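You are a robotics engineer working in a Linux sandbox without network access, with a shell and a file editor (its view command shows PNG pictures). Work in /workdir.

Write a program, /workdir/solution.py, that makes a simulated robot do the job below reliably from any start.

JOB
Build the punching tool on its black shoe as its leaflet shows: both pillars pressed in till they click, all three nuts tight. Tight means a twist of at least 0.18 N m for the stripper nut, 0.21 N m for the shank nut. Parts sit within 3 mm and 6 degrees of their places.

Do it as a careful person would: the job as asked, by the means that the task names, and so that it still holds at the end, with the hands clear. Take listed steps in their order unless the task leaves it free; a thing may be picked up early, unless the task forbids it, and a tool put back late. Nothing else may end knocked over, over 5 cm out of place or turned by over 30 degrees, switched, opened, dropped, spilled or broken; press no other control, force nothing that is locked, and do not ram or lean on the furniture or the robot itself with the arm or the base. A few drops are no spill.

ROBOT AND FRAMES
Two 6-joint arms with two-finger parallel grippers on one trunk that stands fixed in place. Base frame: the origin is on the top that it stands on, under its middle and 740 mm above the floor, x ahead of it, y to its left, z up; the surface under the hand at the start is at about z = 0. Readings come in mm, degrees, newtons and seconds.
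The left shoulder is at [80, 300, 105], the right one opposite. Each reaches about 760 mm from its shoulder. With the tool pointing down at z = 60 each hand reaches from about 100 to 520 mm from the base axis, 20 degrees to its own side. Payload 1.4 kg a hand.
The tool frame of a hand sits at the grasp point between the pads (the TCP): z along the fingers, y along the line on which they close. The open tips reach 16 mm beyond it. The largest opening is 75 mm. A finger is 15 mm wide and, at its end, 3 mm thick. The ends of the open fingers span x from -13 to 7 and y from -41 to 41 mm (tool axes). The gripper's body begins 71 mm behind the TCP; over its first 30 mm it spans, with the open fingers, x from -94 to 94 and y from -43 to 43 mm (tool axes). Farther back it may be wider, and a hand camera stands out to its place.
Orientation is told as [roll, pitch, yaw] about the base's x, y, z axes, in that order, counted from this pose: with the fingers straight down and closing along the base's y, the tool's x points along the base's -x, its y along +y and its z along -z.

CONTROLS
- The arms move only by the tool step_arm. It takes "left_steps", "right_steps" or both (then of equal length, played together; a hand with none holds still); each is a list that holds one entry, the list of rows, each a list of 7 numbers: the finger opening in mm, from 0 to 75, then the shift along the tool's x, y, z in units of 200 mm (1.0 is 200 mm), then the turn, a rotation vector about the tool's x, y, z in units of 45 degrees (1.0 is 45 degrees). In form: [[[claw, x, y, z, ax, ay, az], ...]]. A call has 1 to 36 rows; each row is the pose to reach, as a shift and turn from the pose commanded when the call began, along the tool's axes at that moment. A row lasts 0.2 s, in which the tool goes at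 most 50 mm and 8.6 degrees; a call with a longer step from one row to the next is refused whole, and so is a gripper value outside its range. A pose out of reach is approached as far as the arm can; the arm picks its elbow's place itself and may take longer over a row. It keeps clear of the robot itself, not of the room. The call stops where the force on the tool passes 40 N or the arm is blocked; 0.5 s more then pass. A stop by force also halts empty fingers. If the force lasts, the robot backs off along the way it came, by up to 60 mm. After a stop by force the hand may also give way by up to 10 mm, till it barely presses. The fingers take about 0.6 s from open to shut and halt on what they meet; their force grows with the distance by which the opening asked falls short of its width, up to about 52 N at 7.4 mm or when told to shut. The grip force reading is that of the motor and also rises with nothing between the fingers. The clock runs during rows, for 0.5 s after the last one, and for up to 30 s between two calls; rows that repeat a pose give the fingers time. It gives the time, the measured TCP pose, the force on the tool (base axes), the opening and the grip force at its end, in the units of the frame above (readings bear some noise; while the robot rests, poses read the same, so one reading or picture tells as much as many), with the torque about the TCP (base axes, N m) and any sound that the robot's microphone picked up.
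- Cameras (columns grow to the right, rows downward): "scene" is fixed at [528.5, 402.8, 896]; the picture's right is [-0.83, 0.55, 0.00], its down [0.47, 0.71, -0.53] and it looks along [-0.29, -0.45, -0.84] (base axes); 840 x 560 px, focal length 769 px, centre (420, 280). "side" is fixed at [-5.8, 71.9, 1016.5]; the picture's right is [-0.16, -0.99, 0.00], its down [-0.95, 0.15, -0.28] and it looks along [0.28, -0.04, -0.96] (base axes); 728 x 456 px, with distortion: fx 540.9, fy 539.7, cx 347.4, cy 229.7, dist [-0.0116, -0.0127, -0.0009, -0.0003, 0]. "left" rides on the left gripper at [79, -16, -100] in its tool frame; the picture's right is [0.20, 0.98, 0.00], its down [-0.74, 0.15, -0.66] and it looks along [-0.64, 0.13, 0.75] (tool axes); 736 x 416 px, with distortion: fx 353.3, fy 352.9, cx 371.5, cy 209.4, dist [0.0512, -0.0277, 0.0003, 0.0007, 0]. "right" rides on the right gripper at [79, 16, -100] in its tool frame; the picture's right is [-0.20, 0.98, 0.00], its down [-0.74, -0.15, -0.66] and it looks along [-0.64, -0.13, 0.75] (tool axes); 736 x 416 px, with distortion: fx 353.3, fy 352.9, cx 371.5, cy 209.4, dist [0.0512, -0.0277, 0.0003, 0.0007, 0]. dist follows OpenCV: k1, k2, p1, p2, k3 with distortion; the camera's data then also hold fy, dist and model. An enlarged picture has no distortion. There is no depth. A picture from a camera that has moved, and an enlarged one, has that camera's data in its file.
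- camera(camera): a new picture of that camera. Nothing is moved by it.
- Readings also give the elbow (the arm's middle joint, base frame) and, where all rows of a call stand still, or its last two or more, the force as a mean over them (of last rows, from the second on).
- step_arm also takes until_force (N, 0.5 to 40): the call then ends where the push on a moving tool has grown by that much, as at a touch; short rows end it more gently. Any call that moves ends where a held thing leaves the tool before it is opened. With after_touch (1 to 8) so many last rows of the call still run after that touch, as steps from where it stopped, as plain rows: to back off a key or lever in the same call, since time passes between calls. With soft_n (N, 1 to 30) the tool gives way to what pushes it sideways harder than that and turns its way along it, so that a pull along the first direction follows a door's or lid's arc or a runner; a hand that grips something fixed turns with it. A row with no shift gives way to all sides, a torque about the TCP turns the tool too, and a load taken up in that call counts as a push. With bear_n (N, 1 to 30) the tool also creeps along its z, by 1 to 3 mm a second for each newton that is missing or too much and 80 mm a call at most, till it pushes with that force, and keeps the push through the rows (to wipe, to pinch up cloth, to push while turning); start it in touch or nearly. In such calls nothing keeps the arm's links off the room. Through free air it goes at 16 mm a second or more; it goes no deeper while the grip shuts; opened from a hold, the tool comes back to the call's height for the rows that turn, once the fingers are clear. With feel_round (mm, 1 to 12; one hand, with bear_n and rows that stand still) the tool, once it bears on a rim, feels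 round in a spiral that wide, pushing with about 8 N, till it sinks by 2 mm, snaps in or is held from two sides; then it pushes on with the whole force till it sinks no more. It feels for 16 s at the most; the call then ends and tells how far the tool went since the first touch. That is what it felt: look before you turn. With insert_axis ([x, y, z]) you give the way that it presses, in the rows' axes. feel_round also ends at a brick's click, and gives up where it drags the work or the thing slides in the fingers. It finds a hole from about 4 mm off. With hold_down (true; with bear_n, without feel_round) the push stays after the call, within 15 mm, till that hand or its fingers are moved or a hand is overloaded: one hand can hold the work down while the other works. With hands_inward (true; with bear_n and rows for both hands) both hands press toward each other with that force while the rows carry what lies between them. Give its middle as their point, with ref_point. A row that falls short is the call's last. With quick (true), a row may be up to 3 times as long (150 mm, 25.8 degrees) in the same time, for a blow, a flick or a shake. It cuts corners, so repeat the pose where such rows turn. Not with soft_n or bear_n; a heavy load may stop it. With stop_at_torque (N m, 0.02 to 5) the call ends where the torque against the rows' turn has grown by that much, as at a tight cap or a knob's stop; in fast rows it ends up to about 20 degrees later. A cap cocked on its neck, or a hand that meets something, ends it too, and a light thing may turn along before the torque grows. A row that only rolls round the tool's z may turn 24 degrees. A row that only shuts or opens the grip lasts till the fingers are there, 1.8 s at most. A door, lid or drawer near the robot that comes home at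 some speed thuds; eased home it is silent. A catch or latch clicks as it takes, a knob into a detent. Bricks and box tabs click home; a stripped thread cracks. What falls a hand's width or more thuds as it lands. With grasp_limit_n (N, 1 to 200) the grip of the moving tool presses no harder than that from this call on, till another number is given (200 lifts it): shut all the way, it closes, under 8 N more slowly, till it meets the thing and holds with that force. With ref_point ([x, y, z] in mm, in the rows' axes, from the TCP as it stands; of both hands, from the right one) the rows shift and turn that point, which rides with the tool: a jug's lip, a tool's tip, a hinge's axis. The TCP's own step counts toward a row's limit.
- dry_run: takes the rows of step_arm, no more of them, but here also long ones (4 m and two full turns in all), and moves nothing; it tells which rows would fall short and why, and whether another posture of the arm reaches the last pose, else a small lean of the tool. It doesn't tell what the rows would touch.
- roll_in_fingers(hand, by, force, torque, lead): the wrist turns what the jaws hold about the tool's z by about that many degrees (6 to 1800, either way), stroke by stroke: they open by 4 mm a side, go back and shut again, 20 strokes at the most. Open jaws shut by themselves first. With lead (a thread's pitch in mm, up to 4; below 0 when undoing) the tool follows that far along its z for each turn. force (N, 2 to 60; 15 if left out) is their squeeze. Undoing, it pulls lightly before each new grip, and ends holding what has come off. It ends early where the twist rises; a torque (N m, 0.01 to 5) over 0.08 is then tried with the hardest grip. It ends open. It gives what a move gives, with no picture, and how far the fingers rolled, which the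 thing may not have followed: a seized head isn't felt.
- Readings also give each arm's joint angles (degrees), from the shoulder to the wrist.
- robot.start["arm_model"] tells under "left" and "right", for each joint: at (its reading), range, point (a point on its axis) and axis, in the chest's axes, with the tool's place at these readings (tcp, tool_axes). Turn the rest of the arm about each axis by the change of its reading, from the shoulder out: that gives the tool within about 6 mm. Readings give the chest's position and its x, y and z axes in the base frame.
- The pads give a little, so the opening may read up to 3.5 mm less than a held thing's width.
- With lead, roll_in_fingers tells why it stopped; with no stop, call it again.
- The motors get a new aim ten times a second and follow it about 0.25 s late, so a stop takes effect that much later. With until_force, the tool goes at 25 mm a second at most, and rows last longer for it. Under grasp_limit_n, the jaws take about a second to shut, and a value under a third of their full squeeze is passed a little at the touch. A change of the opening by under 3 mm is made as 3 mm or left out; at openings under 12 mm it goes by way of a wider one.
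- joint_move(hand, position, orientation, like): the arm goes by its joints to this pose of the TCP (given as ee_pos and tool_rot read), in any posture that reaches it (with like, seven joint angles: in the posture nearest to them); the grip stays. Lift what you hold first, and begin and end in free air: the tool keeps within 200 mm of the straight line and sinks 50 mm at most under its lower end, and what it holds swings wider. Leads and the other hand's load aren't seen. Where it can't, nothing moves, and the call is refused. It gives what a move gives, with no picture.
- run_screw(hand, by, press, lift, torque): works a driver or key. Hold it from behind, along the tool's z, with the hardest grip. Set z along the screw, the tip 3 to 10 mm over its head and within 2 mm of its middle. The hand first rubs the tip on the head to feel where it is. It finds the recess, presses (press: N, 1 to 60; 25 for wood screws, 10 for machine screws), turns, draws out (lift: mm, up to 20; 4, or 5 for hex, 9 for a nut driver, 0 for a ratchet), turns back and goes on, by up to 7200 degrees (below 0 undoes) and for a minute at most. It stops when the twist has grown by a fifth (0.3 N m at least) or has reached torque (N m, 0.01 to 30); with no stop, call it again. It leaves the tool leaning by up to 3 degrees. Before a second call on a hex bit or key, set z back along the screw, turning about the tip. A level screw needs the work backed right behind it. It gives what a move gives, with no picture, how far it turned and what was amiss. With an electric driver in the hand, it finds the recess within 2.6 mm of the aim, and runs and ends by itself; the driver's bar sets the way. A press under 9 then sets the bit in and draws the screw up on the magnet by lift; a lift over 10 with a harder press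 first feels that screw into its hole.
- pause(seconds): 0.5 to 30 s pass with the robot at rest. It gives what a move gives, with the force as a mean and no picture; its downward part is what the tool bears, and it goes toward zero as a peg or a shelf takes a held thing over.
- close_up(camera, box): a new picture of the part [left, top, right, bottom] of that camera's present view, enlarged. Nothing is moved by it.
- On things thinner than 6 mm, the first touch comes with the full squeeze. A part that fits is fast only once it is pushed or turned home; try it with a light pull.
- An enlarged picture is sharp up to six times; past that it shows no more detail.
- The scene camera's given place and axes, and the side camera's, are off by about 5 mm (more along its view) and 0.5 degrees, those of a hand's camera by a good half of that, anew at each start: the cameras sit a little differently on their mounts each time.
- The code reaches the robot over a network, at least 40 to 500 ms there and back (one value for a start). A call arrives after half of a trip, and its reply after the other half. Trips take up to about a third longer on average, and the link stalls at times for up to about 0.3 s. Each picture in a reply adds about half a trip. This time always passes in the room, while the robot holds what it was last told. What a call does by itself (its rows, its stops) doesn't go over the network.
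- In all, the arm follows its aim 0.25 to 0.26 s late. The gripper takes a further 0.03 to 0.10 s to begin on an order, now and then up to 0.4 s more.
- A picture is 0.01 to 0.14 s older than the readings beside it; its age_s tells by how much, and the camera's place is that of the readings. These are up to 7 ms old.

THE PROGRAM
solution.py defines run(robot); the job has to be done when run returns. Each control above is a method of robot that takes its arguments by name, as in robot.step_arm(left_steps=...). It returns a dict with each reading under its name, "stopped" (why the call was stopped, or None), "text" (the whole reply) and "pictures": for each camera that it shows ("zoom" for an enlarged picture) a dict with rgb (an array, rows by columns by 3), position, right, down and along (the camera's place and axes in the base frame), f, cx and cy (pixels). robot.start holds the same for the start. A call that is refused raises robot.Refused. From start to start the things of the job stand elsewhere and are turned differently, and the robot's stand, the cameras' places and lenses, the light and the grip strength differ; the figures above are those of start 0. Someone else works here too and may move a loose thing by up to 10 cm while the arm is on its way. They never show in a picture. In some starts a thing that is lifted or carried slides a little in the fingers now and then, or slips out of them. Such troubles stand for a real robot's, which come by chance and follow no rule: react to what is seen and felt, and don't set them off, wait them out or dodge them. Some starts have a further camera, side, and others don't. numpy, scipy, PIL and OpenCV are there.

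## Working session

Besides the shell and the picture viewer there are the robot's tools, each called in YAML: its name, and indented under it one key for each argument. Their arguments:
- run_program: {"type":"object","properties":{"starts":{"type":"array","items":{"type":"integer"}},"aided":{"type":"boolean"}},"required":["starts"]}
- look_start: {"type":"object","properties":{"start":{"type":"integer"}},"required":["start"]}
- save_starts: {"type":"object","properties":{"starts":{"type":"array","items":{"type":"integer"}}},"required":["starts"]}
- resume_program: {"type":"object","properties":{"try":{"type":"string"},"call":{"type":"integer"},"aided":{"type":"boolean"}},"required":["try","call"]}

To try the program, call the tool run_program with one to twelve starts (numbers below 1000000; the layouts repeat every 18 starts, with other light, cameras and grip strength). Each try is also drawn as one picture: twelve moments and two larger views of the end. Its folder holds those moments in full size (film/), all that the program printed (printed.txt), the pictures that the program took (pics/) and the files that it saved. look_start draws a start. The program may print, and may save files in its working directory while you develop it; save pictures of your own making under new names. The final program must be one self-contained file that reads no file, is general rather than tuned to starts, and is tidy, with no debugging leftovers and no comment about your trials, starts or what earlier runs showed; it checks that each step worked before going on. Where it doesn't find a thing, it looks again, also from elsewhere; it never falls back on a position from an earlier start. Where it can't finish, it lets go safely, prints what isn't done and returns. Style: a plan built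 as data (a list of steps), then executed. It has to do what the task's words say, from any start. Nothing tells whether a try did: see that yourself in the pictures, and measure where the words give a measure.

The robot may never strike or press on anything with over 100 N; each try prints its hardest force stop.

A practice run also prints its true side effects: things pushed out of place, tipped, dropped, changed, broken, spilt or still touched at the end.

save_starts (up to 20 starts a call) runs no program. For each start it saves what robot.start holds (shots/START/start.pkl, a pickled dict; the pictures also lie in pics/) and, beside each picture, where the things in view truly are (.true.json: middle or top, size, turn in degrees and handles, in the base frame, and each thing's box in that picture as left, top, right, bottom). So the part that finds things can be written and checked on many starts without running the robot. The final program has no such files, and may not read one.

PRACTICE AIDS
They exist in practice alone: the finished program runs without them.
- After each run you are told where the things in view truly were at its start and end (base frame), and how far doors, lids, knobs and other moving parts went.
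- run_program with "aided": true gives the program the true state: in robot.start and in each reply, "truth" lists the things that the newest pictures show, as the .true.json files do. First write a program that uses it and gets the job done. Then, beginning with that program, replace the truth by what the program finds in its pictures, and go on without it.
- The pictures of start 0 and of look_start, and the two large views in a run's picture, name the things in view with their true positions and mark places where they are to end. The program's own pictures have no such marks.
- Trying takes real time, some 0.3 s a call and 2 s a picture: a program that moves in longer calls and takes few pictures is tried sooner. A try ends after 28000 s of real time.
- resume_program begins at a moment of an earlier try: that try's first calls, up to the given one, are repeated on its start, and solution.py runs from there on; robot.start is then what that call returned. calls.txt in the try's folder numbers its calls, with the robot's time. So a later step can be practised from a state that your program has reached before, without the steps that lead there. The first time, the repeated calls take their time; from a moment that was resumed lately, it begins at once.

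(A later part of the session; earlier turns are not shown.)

View /workdir/pics/m.png

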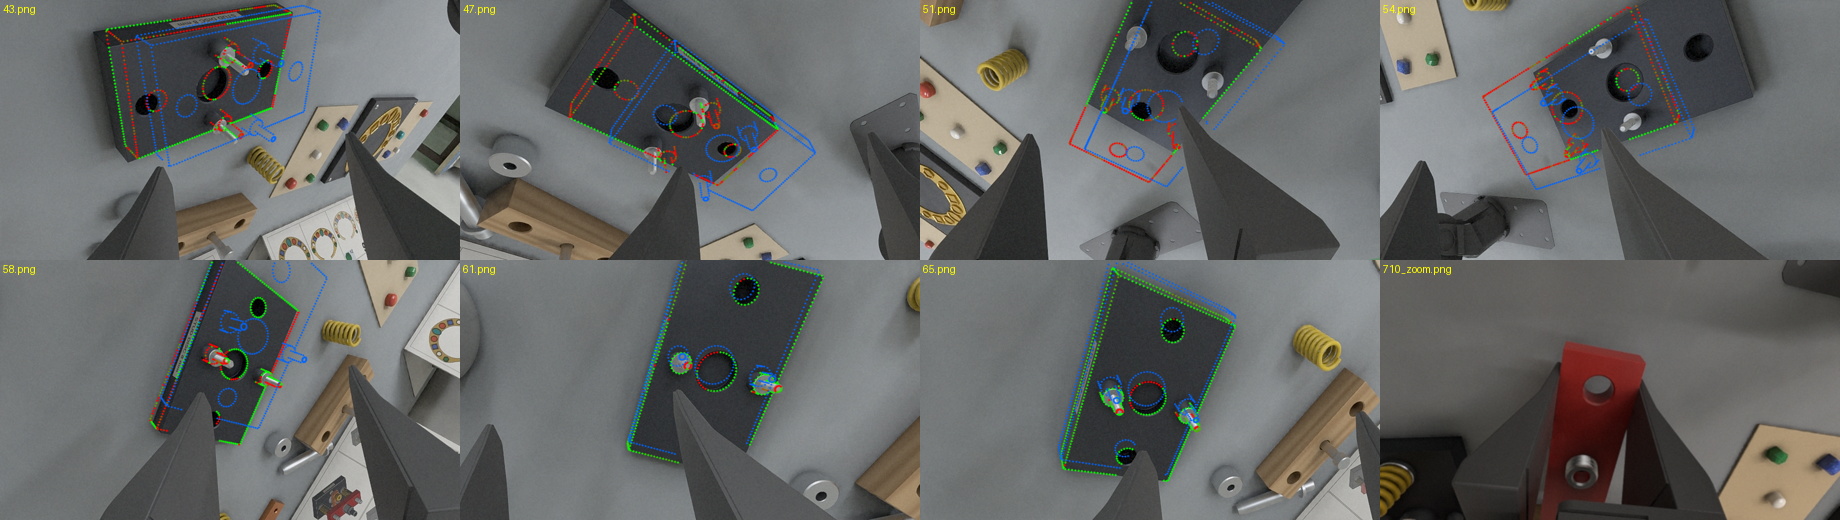

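```bash
cd /workdir && cat src/g_cell.py && cat dev/r182.py
```

```text
# ---------------------------------------------------------------- the work place: moving and looking

# The share of its edges that a picture has to bear out: for a known thing, a new one, and one in another's place.
SEEN, SURE, PLAIN = .42, .54, .78
ZONE = (-50, 560, -530, 330)  # where parts may lie: from x, to x, from y, to y
POSE_NOISE = np.diag([.3, .3, .3, 8e-6, 8e-6, 8e-6])  # the covariance of a hand's pose that no calibration explains
PARKED = {'left': np.array([20, -45, 115, 70, 0, 0]) * DEG, 'right': np.array([-20, -45, 115, 70, 0, 0]) * DEG}


def about(point, step):
    """A step of six numbers along the base's axes, turning about a point."""
    return shift(*point) @ nudge(step) @ shift(*-point)


def backed_off(tool, rise):
    """Where the hand waits before it goes in to a grasp: above it, and back along its fingers."""
    return shift(z=.4 * rise) @ tool @ shift(z=-.6 * rise)


def on_table(stance, x, y, yaw):
    return shift(x, y) @ turn('z', yaw) @ stance


def levelled(thing):
    """The pose nearest to the thing's own in which it rests on the table."""
    if thing.propped:
        return thing.pose
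    stance = min(thing.kind.stances, key=lambda stance: abs(stance[2, 2] - thing.pose[2, 2]))
    heading = thing.pose[:3, 0 if abs(stance[2, 2]) > .9 else 2]
    pose = on_table(stance, 0, 0, np.arctan2(heading[1], heading[0]))
    return shift(*(thing.middle - Thing(thing.kind, pose).middle)[:2]) @ pose


def ways_to_rest(thing, sway):
    """Poses on the table that a thing may truly be in: turned by up to sway or reversed; if squat, any way round."""
    kind, pose = thing.kind, levelled(Thing(thing.kind, thing.pose))
    middle = Thing(kind, pose).middle
    if kind.round and kind.size[2] < 50:
        return [on_table(stance, *middle[:2], yaw * DEG)
                for stance in kind.stances for yaw in range(0, 360, 10 if stance is kind.lying else 360)]
    poses = [pose]
    if kind.round and thing.on_its_side or kind.overturns:
        poses.append(pose @ about(kind.middle, [0, 0, 0, np.pi, 0, 0]))
    steps = int(sway * kind.size.max() / 5) * (thing.on_its_side or not kind.round)
    return [about(middle, [0, 0, 0, 0, 0, yaw]) @ levelled(Thing(kind, pose))
            for yaw in np.linspace(-sway, sway, 2 * steps + 1) * (steps > 0) for pose in poses]


def slid_along(kind, pose, propped):
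    """Poses of a long part that leave its sides where they are: shifted along them, and the other way round."""
    axis = np.eye(3)[kind.size.argmax()]
    for along, flip in itertools.product(range(-36, 37, 4), (0, np.pi)):
        slid = pose @ about(kind.middle, [*along * axis, flip, 0, 0])
        if kind.long and (abs(slid[2, 2]) < .7 if kind.round else slid[2, 2] > .7):
            yield slid if propped else levelled(Thing(kind, slid))


@functools.cache
def skin(kind):
    """Points all over a part's surface, in its own frame."""
    marks = np.linspace(kind.middle - kind.size / 2, kind.middle + kind.size / 2, 11)
    points = np.stack(np.meshgrid(*marks.T), -1).reshape(-1, 3)[::2]
    return points[abs(kind.shape.distance(points)) < 1]


class Relief:
    """The heights of the low things on the table, on which a part may come to rest."""

    def __init__(self, things):
        self.chart = np.zeros((ZONE[3] // 2 - ZONE[2] // 2, ZONE[1] // 2 - ZONE[0] // 2), np.float32)
        for thing in things:
            low, high = thing.corners.min(0), thing.corners.max(0)
            if high[2] < 135:
                points = np.mgrid[low[0]:high[0]:2, low[1]:high[1]:2, high[2]:low[2]:-1].reshape(3, -1).T
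                points = points[gaps(points, 0., [thing]) < .5]
                np.maximum.at(self.chart, self.cells(points), points[:, 2])

    def cells(self, points):
        return cells_of(points[..., :2] - ZONE[::2], 2, self.chart)

    def rough_lift(self, kind, places):
        """About how far a part is lifted that has its middle at these places and rests on something; else 0."""
        near = cv2.dilate(self.chart, np.ones((int(kind.size.max() / 2),) * 2)).clip(0, SHOE_TOP / 2)
        return np.maximum(self.chart, near)[self.cells(places)]

    def drape(self, kind, pose, slides):
        """Moves a part from a pose on the table by each of the slides, and lays it on whatever is there.

        Yields each pose in which it then leans, with its slides, which now also go upward.
        """
        middle, lies = Thing(kind, pose).middle, abs(pose[2, 2]) < .9
        points = carry(pose, skin(kind))
        points = points[points[:, 2] < middle[2]]
        needs = self.chart[self.cells(points + slides[:, None])] - points[:, 2].astype(np.float32)
        slides, needs = slides[needs.max(1) > 3], needs[needs.max(1) > 3]
        along = unit(pose[:3, 2 * lies] * [1, 1, 0])
        ranges = [[way * step * k for k in range(-int(.65 / step), int(.65 / step) + 1)]
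                  for way in (along, np.cross(UP, along))[:2 - lies] for step in [8 / np.ptp(points @ way)]]
        slopes = np.array([sum(pair) for pair in itertools.product(*ranges)])
        lifts = (needs[:, None] - (slopes @ (points - middle).T).astype(np.float32)).max(2)
        best = np.argmin(lifts + norm(slopes, axis=1), 1)
        for k in np.unique(best):
            yield (shift(*middle) @ swing(UP, UP - slopes[k]) @ shift(*-middle) @ pose,
                   slides[best == k] + lifts[best == k, k, None] * UP)


def open_table(view, things, height=2.):
    """A chart, in cells of 5 pixels, of where the view is free of the robot and these things down to this height."""
    rows, columns = np.mgrid[2:view.size[1]:5, 2:view.size[0]:5]
    rays = np.c_[(np.c_[columns.ravel(), rows.ravel()] - view.centre) / view.f, np.ones(rows.size)]
    points = rays * ((height - view.pose[2, 3]) / np.minimum(rays @ view.pose[2, :3], -.2))[:, None]
    screens = [(thing.kind.shape, inv(view.pose) @ thing.pose, 2.) for thing in things]
    return np.pad(view.shows(points, screens, 0).reshape(rows.shape), 1)


def patch_miss(view, thing, free):
    """By what share a thing's outline and the patch of its colour under it differ, where the view is free."""
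    def filled(cells):
        chart = np.zeros(free.shape, np.uint8)
        return (cv2.fillConvexPoly(chart, cv2.convexHull(cells.astype(np.int32)), 1) if len(cells) else chart) > 0

    ahead = view.outline(thing.kind.shape, inv(view.pose) @ thing.pose, whole=True)[1]
    inside = filled(np.c_[cells_of(view.project(ahead), 5, free)[::-1]])
    coloured = free & (np.pad(view.has_colour(thing.kind.colour, 1)[3:-1:5, 3:-1:5], 1) > 0)
    patches = cv2.connectedComponents(cv2.dilate(coloured.astype(np.uint8), None))[1]
    patch = filled(np.argwhere(coloured & np.isin(patches, patches[inside & coloured]))[:, ::-1])
    return (free & (inside ^ patch)).sum() / (inside | patch).sum()


def off_colour(view, pixels, colour):
    """Whether the view within this outline belies a black or steel part, by being coloured or, for steel, dark."""
    tints = view.tints()[cells_of(.7 * pixels + .3 * pixels.mean(0), 1, view.image)]
    coloured = np.mean(norm(tints[:, 1:], axis=1) > norm(WOOD) / 2)
    if colour is STEEL:
        return coloured > .85 or np.median(tints[:, 0]) < BLACK[0] / 2
    return colour is BLACK and coloured > .3


def boss_on_top(view, pose, screens):
    """How well the view shows a boss on a plate that seems to lie upside down at this pose."""
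    flipped = inv(view.pose) @ pose @ shift(z=16) @ turn('x', np.pi)
    sighting = Sighting(view, boss_shape(), screens, lambda x: flipped @ shift(*x))
    fit([sighting], np.zeros(3), [2, 2, 2], 4)
    return sighting.support if sighting.count > 15 else .5


def marks_missed(view, thing, pose, screens):
    """By how much the view fails to show a long part's collar, head or holes; its sides alone also fit wrong poses.

    Only where the part has been seen before may these marks be hidden.
    """
    kind, known = thing.kind, thing.trust > 0 and norm(pose[:3, 3] - thing.pose[:3, 3]) < 8
    sighting = Sighting(view, kind.shape, screens, lambda x: inv(view.pose) @ pose @ shift(*x))
    points = sighting.outline(fit([sighting], np.zeros(3), [1, 1, 1], reaches=())[0])[0]
    outer = (norm(points[:, :2], axis=1) if kind.round else abs(points[:, 1])) > kind.size[1] / 2 - 1.5
    hits = sighting.hits[outer == kind.round] if sighting.support else []
    return max(0, (.55 if kind.round else .38) - np.mean([*hits] + [.55 * known] * (25 - len(hits))))


class Cell:
    """The robot and what is known of the things round it."""

    def __init__(self, robot):
        self.robot, self.rng = robot, np.random.default_rng(0)
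        self.arms = [Arm(robot, name) for name in SHOULDERS]
        self.cameras = [FixedCamera(robot, name) for name in ('side', 'scene') if name in robot.start['pictures']]
        self.anchor = None  # the shoe's place, as a mean over many views
        self.things = [Thing(POLE, np.eye(4))] + [Thing(FOOT, shift(*at[:2])) for at in SHOULDERS.values()]
        self.shoe_in_doubt = False
        self.seats = []  # the seats on the shoe that are now to be filled
        self.tried = []  # arm and tilt of each grasp since a part was last seated; they are not repeated for ever
        self.last_seen = None  # where the part that has gone missing was
        self.fences = {SIDE_FENCE: shift(y=-490), BACKDROP: shift(x=400), UNSEEN: np.eye(4)}  # the arms keep out

    def all_of(self, kind):
        return [thing for thing in self.things if thing.kind is kind]

    def fitted(self, kind=None):
        return [thing for thing in self.things if thing.seat is not None and kind in (None, thing.kind)]

    def loose(self):
        return [thing for thing in self.things if thing.kind.grips and thing.seat is None]

    def all_but(self, thing):
        fences = [Thing(kind, pose) for kind, pose in self.fences.items()]
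        return [other for other in self.things if other is not thing] + fences

    def lose(self, thing):
        """Forgets a part that is not where it was thought to be, so that it is looked for."""
        self.things.remove(thing)
        self.last_seen = thing.middle

    @property
    def shoe(self):
        return self.all_of(SHOE)[0]

    @property
    def clicked(self):
        """Whether something has snapped in since a part was last picked up."""
        return any('snap' in arm.heard for arm in self.arms)

    def other(self, arm):
        return self.arms[arm is self.arms[0]]

    def move_thing(self, thing, pose):
        """Sets a thing's pose; what is fitted on the shoe goes along with it."""
        thing.pose = pose
        for part in self.fitted() if thing.kind is SHOE else ():
            part.pose = pose @ part.seat

    # ------------------------------------------------------------ moving

    def room(self, arm, opening):
        """Gives a function that tells for joint angles how far the arm is from everything, its ends too."""
        things = self.all_but(arm.held)
        load = arm.held and (arm.held.kind, arm.hold)
        other = self.other(arm)
        far, far_radii = body_balls(other, other.joints, 75)
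        far, far_radii = far[far_radii > 12], far_radii[far_radii > 12]

        def room(q):
            centres, radii = body_balls(arm, q, opening, load=load)
            gap = np.minimum(gaps(centres, radii, things), centres[..., 2] - radii).min(-1)
            big = radii > 8
            apart = norm(centres[..., big, None, :] - far, axis=-1) - radii[big, None] - far_radii
            return np.min([gap, apart.min((-1, -2)) - 15, 3 * arm.spare(q) / DEG], 0)
        return room

    def travel(self, arm, goal, opening=None):
        """Takes the arm through free air to these joint angles."""
        opening = arm.opening if opening is None else opening
        room = self.room(arm, arm.width if arm.held else max(opening, arm.width))
        for _ in range(8):
            if not arm.spare(goal) > 0:
                break
            with contextlib.suppress(Barred):
                return arm.follow(find_way(arm, goal, room, self.rng), 30. if arm.held else 42., opening)
        raise Barred(f'the {arm.name} arm cannot get to where it is needed')

    def retreat(self, arm):
        """Draws the hand straight out from between things."""
        for _ in range(5):
            if self.room(arm, arm.width)(arm.joints[None])[0] < 10 and arm.tool[2, 3] < 200:
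                arm.draw_off(shift(z=20) @ arm.tool if arm.held else backed_off(arm.tool, 25), 10)

    def park(self, arm):
        if abs(arm.joints - PARKED[arm.name]).max() > 5 * DEG:
            arm.barred = arm.barred[norm(arm.barred - PARKED[arm.name], axis=1) > 8 * DEG]
            self.travel(arm, PARKED[arm.name])

    # ------------------------------------------------------------ looking

    def snap(self, camera, points=None, margin=0.):
        """A close-up of the points, or the whole view, from an arm's camera or from a fixed one."""
        box = [0, 0, *camera.lens.size.tolist()]
        if points is not None:
            box = camera.lens.box_round(carry(inv(camera.eye), points), margin)
        view = View(self.robot.close_up(camera=camera.name, box=box)['pictures']['zoom'])
        camera.locate(view)
        if points is None:
            camera.lens.greys.append(view.grey)
        else:
            view.grey = np.median(camera.lens.greys, 0)
        view.screens = [screen for arm in self.arms for screen in arm.screens(view.pose)]
        return view

    def screens(self, view, thing):
        """The other things that may hide a part of this one."""
        eye, back = view.pose[:3, 3], inv(view.pose)
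        way = unit(thing.middle - eye)
        return [(other.kind.shape, back @ other.pose, .5) for other in self.things if other is not thing
                and norm(np.cross(other.middle - eye, way)) < (norm(other.kind.size) + norm(thing.kind.size)) / 2]

    def match(self, views, thing, spread, search, pose=None):
        """Fits a thing (the shoe with all that is on it) to the views: its pose, covariance and support."""
        pose = thing.pose if pose is None else pose
        pivot, sightings = Thing(thing.kind, pose).middle, []
        group = [(thing, pose)] + [(part, pose @ part.seat) for part in self.fitted() if thing.kind is SHOE]
        for view, (part, at) in itertools.product(views, group):
            sightings.append(Sighting(view, part.kind.shape, self.screens(view, part),
                                      lambda x, at=at, back=inv(view.pose): back @ about(pivot, x) @ at))
        reaches = NARROW if max(search, spread[2]) < 7 else WIDE if search else (16., 12., 9., *WIDE)
        x, covariance = fit(sightings, np.zeros(6), spread, search, reaches)
        support = joint_support(sightings, 30)
        if thing.kind.grips or thing.kind is RACK:  # the edge of something else must not pass for the whole
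            support = min(support, sightings[0].even_support(.25 if thing.kind.grips else .1))
< truncated lines 290-304 >
...ape(kind, flat, level)
            for lean in (-.22, .22) if kind is PILLAR and thing.on_its_side else ():  # on a part not yet found
                ways.append((about(Thing(kind, flat).middle, np.r_[0, 0, 0, lean * np.cross(UP, flat[:3, 2])]) @ flat,
                             level + abs(lean) * kind.middle))
        if thing.propped and kind.round and kind.size[2] < 50:  # tipped into a hole or a corner
            ways += [(on_table(turn('y', tip * DEG) @ shift(*-kind.middle), *thing.middle[:2], yaw * DEG),
                      level + thing.middle[2] * UP)
                     for tip in (30, 55, 125, 150)[:2 + 2 * kind.overturns] for yaw in range(0, 360, 15)]
        for pose, slides in ways:
            centre = slides[np.argsort(slides[:, 2], kind='stable')[len(slides) // 2]]
            _, points, normals = view.outline(kind.shape, back @ shift(*centre) @ pose, screens)
            pixels = view.project(points[::2] + ((slides - centre) @ back[:3, :3].T)[:, None])
            scores = view.edge_score(pixels, normals[::2], scale).sum(1) / (len(points) + 40)
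            starts[centre[2] > 0, int(2.2 * pose[2, 2])] += [
                (scores[k], shift(*slides[k]) @ pose, centre[2] > 0) for k in np.argsort(-scores)[:3]]
        return [start[1:] for way in starts.values() for start in sorted(way, key=lambda start: -start[0])[:5]]

    def in_the_solid(self, part):
        """Whether a part would stick in the shoe or in what is fitted, other than on the way to its seat."""
        if any(norm((self.shoe.pose @ seat)[:2, 3] - part.middle[:2]) < 8 for seat in self.seats):
            return False
        return any((gaps(carry(one.pose, skin(one.kind)), 0., [other]) < -5.5).sum() > 2
                   for solid in [self.shoe, *self.fitted()] for one, other in ((part, solid), (solid, part)))

    def refine(self, view, thing, pose, propped, search=0.):
        """Fits a resting thing from a rough pose: its support, its pose and whether it is propped."""
        spread = [3, 3, 2.5, .07, .07, .05] if propped else [3, 3, .8, .012, .012, .05]
        pose, _, support = self.match([view], thing, spread, search, pose)
        fitted, screens = Thing(thing.kind, pose), self.screens(view, thing)
        shown, whole = (view.outline(thing.kind.shape, inv(view.pose) @ pose, screens, whole)[1] for whole in (0, 1))
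        support *= min(1, len(shown) / len(whole) / .4)
        flat = Thing(thing.kind, levelled(fitted))
        raised = fitted.middle[2] - flat.middle[2]
        if thing.kind.colour is YELLOW and support > SEEN - .08:  # a spring's coils have edges for almost any outline
            free = open_table(view, set(self.things) - {thing}, fitted.middle[2] if propped else 2.)
            support += .08 - patch_miss(view, fitted, free)
        if thing.kind.grips and support > SEEN - .08:
            support -= .2 * off_colour(view, view.project(shown), thing.kind.colour) + .3 * self.in_the_solid(fitted)
        if thing.kind.long and (thing.kind.round or pose[2, 2] > .7):
            support -= .8 * marks_missed(view, thing, pose, screens)
        if thing.kind.overturns and pose[2, 2] < -.5:
            support += .08 - (max(0, boss_on_top(view, pose, screens) - .25) if thing.kind is PLATE else 0)
        return support, pose, propped and (raised > 4 or angle_between(pose[:3, 2], flat.pose[:3, 2]) > .12)

    def settle(self, view, thing, doubt):
        """The best fit of a thing that is known within doubt mm; its known pose and the bare table are favoured."""
        def tried(pose, propped, search=0., trust=0.):
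            fitted = self.refine(view, thing, pose, propped, search)
            return fitted[0] + trust - .08 * propped, fitted

        fits = [tried(*rest) for rest in self.likely_rests(view, thing, doubt)]
        fits += [tried(levelled(thing), thing.propped, search, thing.trust) for search in (0, 6)]
        leaders = {propped: pose for _, (_, pose, propped) in sorted(fits, key=lambda pair: pair[0])}
        fits += [tried(slid, propped, trust=-.08)
                 for propped, pose in leaders.items() for slid in slid_along(thing.kind, pose, propped)]
        return max(fits, key=lambda pair: pair[0])[1]

    def look_at(self, arm, thing, doubt, enough=SEEN):
        """Measures anew where a thing rests, which is known within doubt mm. Tells whether it is there."""
        support, pose, propped = self.settle(self.snap(arm, thing.corners, doubt + 4), thing, doubt)
        others = [other for other in self.things if other is not thing and other.seat is None
                  and other.kind not in (SHOE, RACK if thing.kind is PUNCH else PUNCH)
                  and (support < PLAIN or other.kind is thing.kind or not other.kind.grips)]
        fitted = Thing(thing.kind, pose)
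        if norm(fitted.middle - thing.middle) > 8 or angle_between(pose[:3, 2], thing.pose[:3, 2]) > .15:
            enough = SURE
        there = support > enough + .06 * (propped and not thing.trust) and not fitted.overlaps(others)
        if there:
            thing.propped, thing.trust = propped, np.clip((support - SEEN) / 3, .01, .1)
            self.move_thing(thing, pose)
        return there

    def look_round(self, arm, thing, points):
        """Measures a part's neighbours that are near these points, from where the hand has just seen the part."""
        for other in self.loose() + self.all_of(RACK):
            if other is not thing and gaps(points, 0., [other]).min() < 14:
                self.look_at(arm, other, 6, SURE)

    def find_shoe(self, view):
        """Measures the shoe as this hand sees it now; the arm's errors make that differ a little from its anchor."""
        self.move_thing(self.shoe, self.anchor)
        spread = [5, 5, 4, .02, .02, .02]
        rough = max((self.match([view], self.shoe, spread, search) for search in (6, 15)), key=lambda fit: fit[2])
        pose, covariance, support = self.match([view], self.shoe, np.divide(spread, 2), 0, rough[0])
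        if support < SEEN:
            self.shoe_in_doubt = True
            raise Trouble('the shoe is not where it was')
        self.move_thing(self.shoe, pose)
        if np.trace(covariance[:3, :3]) < .2:
            self.anchor = self.anchor @ nudge(step_of(inv(self.anchor) @ pose) * [.3, .3, 0, 0, 0, .3])

    def follow_shoe(self, view):
        """Corrects the shoe's place after a short move of the hand, from the little that it may see of it now."""
        pose, _, support = self.match([view], self.shoe, [.7, .7, .1, .001, .001, .002], 3)
        if support > SEEN:
            self.move_thing(self.shoe, pose)

    def seen_through(self, view, thing, pose):
        """How well the view shows those edges on the shoe that a part at this pose should hide."""
        back, others, hits = inv(view.pose), {self.shoe, *self.fitted()} - {thing}, [np.zeros(3)]
        for other in others:
            screens = [(part.kind.shape, back @ part.pose, .5) for part in others - {other}]
            sighting = Sighting(view, other.kind.shape, screens, lambda x, at=other.pose: back @ at @ shift(*x))
            x, _ = fit([sighting], np.zeros(3), [1, 1, 1])
            hidden = ~view.shows(sighting.outline(x)[1], [(thing.kind.shape, back @ pose, -1.)])
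            hits += [sighting.hits[hidden]] if sighting.support else []
        return np.concatenate(hits).mean()

    def check_seat(self, arm, thing, lead_in, looks):
        """Tells whether it is now sure that a part is on its seat, or stuck above it and so loose again.

        One view may be unclear or mistake the height, so looks collects each one's evidence, rise and line of sight.
        """
        view = self.snap(arm, np.vstack([self.shoe.corners, thing.corners]), 6)
        self.find_shoe(view)
        leans = [0] if thing.kind.round else np.array([0, -8, 8, -16, 16, -24, 24]) / thing.kind.size[0]
        starts = [thing.pose @ shift(z=rise) @ turn('y', lean)
                  for rise in range(0, lead_in + 6, 4) for lean in leans if abs(lean) * STUD_Y <= rise]
        fits = [self.match([view], thing, [.7, .7, 2, .015, .015, .015], 0, start) for start in starts]
        rises = np.array([pose[2, 3] - thing.pose[2, 3] for pose, _, _ in fits])
        rises[rises < 3.5] = 0
        best = np.argmax([support for _, _, support in fits] - .15 * (rises > 0))
        (pose, _, support), sight = fits[best], thing.middle - view.pose[:3, 3]
        alike = [evidence for evidence, rise, way in looks
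                 if abs(rise - rises[best]) < 3.5 + rises[best] / 9 and angle_between(sight, way) > 20 * DEG]
        looks.append((support - max(.35, self.seen_through(view, thing, pose)), rises[best], sight))
        sure = looks[-1][0] + sum(alike) > .27 and (bool(alike) or not rises[best])
        if sure and rises[best]:
            thing.pose, thing.seat, thing.propped = pose, None, True
        return sure

    def lookouts(self, arm, suits):
        """Joint angles, well clear of everything, at which the pose of the hand's camera suits."""
        q = self.rng.uniform(JOINT_LOW + 7 * DEG, JOINT_HIGH - 7 * DEG, (60000, 6)) * [.4, 1, 1, 1, .7, 1]
        q[:, 0] += -25 * DEG if arm.name == 'left' else 25 * DEG
        tools = forward(arm.base, q)
        keep = (tools[:, 2, 3] > 100) & (tools[:, 2, 2] < -.2) & (joint_room(q) > 6 * DEG)
        q = q[keep][suits(tools[keep] @ arm.mount)][:500]
        return q[self.room(arm, arm.width)(q) > 22] if len(q) else q

    def viewpoints(self, arm, point, near, far):
        """Joint angles at which the hand's camera has a point in plain view, from near to far mm away."""
        def suits(cameras):
            sight = point - cameras[:, :3, 3]
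            ahead = np.einsum('nij,ni->nj', cameras[:, :3, :3], unit(sight))
            return ((near < norm(sight, axis=1)) & (norm(sight, axis=1) < far) & (unit(sight)[:, 2] < -.6)
                    & (ahead[:, 2] > .85) & (abs(ahead[:, 1] + .27) < .12))
        return self.lookouts(arm, suits)

    # ------------------------------------------------------------ calibrating

    def calibrate_mount(self, arm):
        """Finds where the hand's camera truly sits, from the outlines of the fingers."""
        view = self.snap(arm)
        view.screens = []
        fingers = copy.copy(hand_shape(arm.width))
        fingers.hulls = []
        sighting = Sighting(view, fingers, (), lambda x: inv(arm.given_mount @ nudge(x)))
        fits = [(fit([sighting], [0, 0, ahead, 0, 0, 0], [4, 4, 4, .005, .005, .005], 12)[0], sighting.support)
                for ahead in range(-12, 13, 3)]
        x, support = max(fits, key=lambda pair: pair[1])
        if support < .7:
            raise Trouble(f'the {arm.name} camera does not see both fingers')
        arm.mount = arm.given_mount @ nudge(x)

    def calibrate(self, arm, records, count=7):
        """Looks at the shoe from several sides and works out the errors of the arm's readings."""
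        choices = np.vstack([self.viewpoints(arm, self.shoe.middle, 190, 310) for _ in range(4)])[:4 * count]
        if not len(choices):
            raise Trouble(f'the {arm.name} hand has no room to look at the shoe')
        choices = choices[np.argsort(forward(arm.base, choices)[:, 2, 2])[:max(2 * count, len(choices) * 2 // 3)]]
        taken = [choices[np.argmin(norm(choices - arm.joints, axis=1))]]
        while len(taken) < count:
            taken.append(choices[np.argmax(norm((choices[:, None] - taken) * [2, 1, 1, 1.5, 1.5, .7], axis=2).min(1))])
        known = len(records)
        while taken:
            try:
                self.travel(arm, taken.pop(int(np.argmin(abs(np.array(taken) - arm.joints).max(1)))))
            except NoWay:
                continue
            doubt = 40. if len(records) - known < 2 else 18.
            view = self.snap(arm, self.shoe.corners, doubt)
            pose, covariance, support = self.match([view], self.shoe, [doubt] * 3 + [.06] * 3, doubt)
            if support > .5:
                frame = inv(view.pose) @ shift(*Thing(SHOE, pose).middle)
                records.append((arm, arm.motors + arm.slack, inv(view.pose) @ pose, frame, covariance))
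                self.solve_errors(records)
        if len(records) - known < count - 2:
            raise Trouble(f'the {arm.name} hand does not see the shoe')

    def solve_errors(self, records):
        """The errors of both arms and the shoe's place that explain the recorded sightings best."""
        def misses(x):
            shoe = on_table(SHOE.standing, *x[30:])
            out = [(x[:30] - np.tile(ERROR_USUAL, 2)) / np.tile(ERROR_SPREAD, 2), (x[30:] - start[30:]) / [15, 15, .1]]
            for arm, motors, seen, frame, covariance in records:
                errors = x[:15] if arm is self.arms[0] else x[15:30]
                camera = forward(arm.base_for(errors), motors + arm.error(motors, errors)) @ arm.mount
                miss = step_of(inv(frame) @ inv(camera) @ shoe @ inv(seen) @ frame)
                out.append(np.linalg.solve(np.linalg.cholesky(covariance + POSE_NOISE), miss))
            return np.concatenate(out)

        pose = self.shoe.pose
        start = np.r_[self.arms[0].errors, self.arms[1].errors, pose[:2, 3], np.arctan2(pose[1, 0], pose[0, 0])]
        x = least_squares(misses, start, loss='soft_l1', f_scale=2., x_scale='jac', max_nfev=12).x
        self.arms[0].errors, self.arms[1].errors = x[:15], x[15:30]
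        self.anchor = on_table(SHOE.standing, *x[30:])
        self.move_thing(self.shoe, self.anchor)
        for foot, arm in zip(self.all_of(FOOT), self.arms):
            foot.pose = shift(*arm.base[:2, 3])
from ph import *
st,run=182,'077_start182'
r,c=setup(st,run);T=truth_things(layout_truth(st));c.things+=[t for t in T if t.kind is SHOE];ims=[];records=[]
for a,ns in zip(c.arms,((15,19,22,26,29,34,37),(43,47,51,54,58,61,65))):
    known=len(records);c.other(a).motors=PARKED[c.other(a).name];print('mount',step_of(inv(a.given_mount)@a.mount))
    for n in ns:
        r.n=n;doubt=40. if len(records)-known<2 else 18.;v=c.snap(a,c.shoe.corners);p0=c.shoe.pose
        pose,cov,s=c.match([v],c.shoe,[doubt]*3+[.06]*3,doubt)
        b=max((c.match([v],c.shoe,[doubt]*3+[.06]*3,doubt,about(c.shoe.middle,c.rng.normal(size=6)*[15,15,15,.06,.06,.06])@p0) for _ in range(30)),key=lambda f:f[2])
        d=step_of(inv(v.pose@shift(*carry(inv(v.pose),c.shoe.middle[None])[0]))@b[0]@inv(p0)@v.pose@shift(*carry(inv(v.pose),c.shoe.middle[None])[0]))
        print(n,doubt,'%.2f best %.2f'%(s,b[2]),d[:3].round(),(d[3:]/DEG).round(1))
        im=judged(v,SHOE.shape,pose);draw(im,v,SHOE.shape,inv(v.pose)@p0,col=(0,100,255));f=f'/tmp/{n}.png';Image.fromarray(im).save(f);ims.append(f)
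        if s>.5:
            records.append((a,a.motors+a.slack,inv(v.pose)@pose,inv(v.pose)@shift(*Thing(SHOE,pose).middle),cov));c.solve_errors(records)
os.system('/workdir/dev/py /workdir/mont.py 4 460 1 '+' '.join(ims[7:])+' /workdir/runs/077_start183/pics/710_zoom.png')
```

```bash
cd /workdir && wc -l src/*.py solution.py && cat src/k_plan.py && diff -r src keep/src076
```

```text
   154 src/a_geom.py
   111 src/b_shape.py
   152 src/c_parts.py
   244 src/d_view.py
   239 src/e_arm.py
    97 src/f_room.py
   512 src/g_cell.py
   318 src/gs_survey.py
    77 src/h_grasp.py
    91 src/i_route.py
   349 src/j_skills.py
   149 src/k_plan.py
  2490 solution.py
  4983 total


# ---------------------------------------------------------------- the steps of the job

def confirm(cell, thing, lead_in, arm=None):
    """Looks whether a part sits on its seat, first with this arm as it stands. If not, it is loose or missing."""
    look = functools.partial(cell.check_seat, thing=thing, lead_in=lead_in, looks=[])
    if not (arm and look(arm)) and not inspect(cell, thing, look, tries=3):
        cell.lose(thing)


def look_on_seats(cell, kind, lead_in):
    """A part that went missing over a seat may have fallen right onto it."""
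    for seat in cell.seats:
        thing = Thing(kind, cell.shoe.pose @ seat)
        if kind in missing(cell) and norm((thing.middle - cell.last_seen)[:2]) < 35:
            thing.seat = seat
            cell.things.append(thing)
            try:
                confirm(cell, thing, lead_in)
            except Trouble:
                cell.lose(thing)
                raise


def mount(cell, kind, count, seats, lead_in):
    """Brings parts of this kind to the seats till count of them sit there; they begin to enter lead_in mm higher."""
    for thing in cell.fitted(kind) if len(cell.fitted(kind)) == count else ():
        confirm(cell, thing, lead_in)
    for _ in range(15):
        cell.seats = [seat for seat in seats
                      if not any(np.allclose(seat[:2, 3], thing.seat[:2, 3]) for thing in cell.fitted(kind))]
        look_on_seats(cell, kind, lead_in)
        if len(cell.fitted(kind)) == count:
            return cell.tried.clear()
        find_parts(cell)
        parts = [thing for thing in cell.loose() if thing.kind is kind]
        leg = next_leg(cell, [part for part in parts if part.propped] or parts, lead_in)
        cell.tried.append((leg.arm, leg.grasp.tilt))
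        if not take(cell, leg.arm, leg.thing, leg.grasp):
            continue
        if leg.end.seat is None:
            set_down(cell, leg.arm, [leg.end.pose])
        else:
            insert(cell, leg.arm, leg.end.seat, lead_in)
            confirm(cell, leg.thing, lead_in, leg.arm)
    raise Trouble(f'the {kind.name} does not get to its seat')


def tighten(cell, kind, height, pitch, torque):
    for nut in cell.fitted(kind):
        if not nut.fast:
            screw_down(cell, nut, shift(*nut.seat[:2, 3], height), pitch, torque)


def click_in(cell, height):
    for pillar in cell.fitted(PILLAR):
        if not pillar.fast and not cell.clicked:
            press_home(cell, pillar)
        pillar.seat, pillar.fast = shift(*pillar.seat[:2, 3], height), True
        pillar.pose = cell.shoe.pose @ pillar.seat


def clear_hands(cell):
    for arm in cell.arms:
        cell.park(arm)


def recover(cell):
    """Gets both hands free and empty after a step has gone wrong."""
    for arm in cell.arms:
        arm.reset_aim()
        if arm.has_lost_hold:
            cell.lose(arm.held)
            arm.held = None
        if not arm.held and 3 < arm.width < 65 and arm.opening < 3:
            arm.grip(arm.width + 10)
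        cell.retreat(arm)
        if arm.held:
            set_down(cell, arm, free_rests(cell, arm.held, arm.grasp.tilt))
    clear_hands(cell)
    if cell.shoe_in_doubt:
        find_shoe_again(cell)


def give_up(cell):
    """Ends with empty hands; a part for which no place is found is lowered onto what is below it."""
        recover(cell)
    for arm in cell.arms:
        if arm.held:
                for _ in range(1 + int(arm.held.middle[2] / 70)):
                    sink(arm, 3, 70)
                let_go(arm, APPROACH)


Step = collections.namedtuple('Step', 'what action arguments', defaults=[()])
STUDS = [shift(0, sign * STUD_Y, 50) for sign in (-1, 1)]
BORES = [shift(sign * BORE_X, 0, 6) for sign in (-1, 1)]
COLLARS = [shift(sign * BORE_X, 0, 24) for sign in (-1, 1)]

PLAN = [
    Step('find the shoe', get_bearings),
    Step('find the parts', find_parts),
    Step('set the die into the shoe', mount, (DIE, 1, [shift(z=10)], 10)),
    Step('lay the stripper bar on the studs', mount, (BAR, 1, [shift(z=34) @ turn('z', np.pi / 2)], 21)),
    Step('put on the first stripper nut', mount, (NUT, 1, STUDS, 5)),
    Step('tighten the first stripper nut', tighten, (NUT, 44, 1., .18)),
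    Step('put on the second stripper nut', mount, (NUT, 2, STUDS, 5)),
    Step('tighten the second stripper nut', tighten, (NUT, 44, 1., .18)),
    Step('stand the first pillar in its bore', mount, (PILLAR, 1, BORES, 14)),
    Step('press the first pillar till it clicks', click_in, (5,)),
    Step('stand the second pillar in its bore', mount, (PILLAR, 2, BORES, 14)),
    Step('press the second pillar till it clicks', click_in, (5,)),
    Step('slip the first spring over its pillar', mount, (SPRING, 1, COLLARS, 80)),
    Step('slip the second spring over its pillar', mount, (SPRING, 2, COLLARS, 80)),
    Step('slide the punch plate onto the pillars', mount, (PLATE, 1, [shift(z=68)], 36)),
    Step('drop the punch through the plate', mount, (PUNCH, 1, [shift(z=39)], 55)),
    Step('put on the shank nut', mount, (SHANK, 1, [shift(z=91)], 13)),
    Step('tighten the shank nut', tighten, (SHANK, 85, 1.5, .21)),
    Step('take the hands clear', clear_hands),
]
ATTEMPTS = 8


def carry_out(cell, step):
    """Tries a step, and again after putting right what went wrong. Tells whether it got done."""
    for attempt in range(ATTEMPTS):
        try:
            if attempt:
                recover(cell)
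            if attempt == 2:
                check_parts(cell)
            step.action(cell, *step.arguments)
            return True
        except Exception as trouble:  # whatever it was, the hands must be freed before the program ends
            print(f'{step.what}: {trouble}')
    return False


def run(robot):
    cell = Cell(robot)
    for done, step in enumerate(PLAN):
        if not carry_out(cell, step):
            give_up(cell)
            print('Not done:', '; '.join(step.what for step in PLAN[done:]))
            return
    print('The punching tool is built.')
diff -r src/d_view.py keep/src076/d_view.py
99d98
<     @functools.lru_cache(1)
102c101
<         return cv2.GaussianBlur(self.image, (0, 0), 1.15) @ TINTS - self.grey
---
>         return self.blurred(1.15) @ TINTS - self.grey
diff -r src/gs_survey.py keep/src076/gs_survey.py
162,163d161
<     for view in views:
<         view.answers.clear()
```

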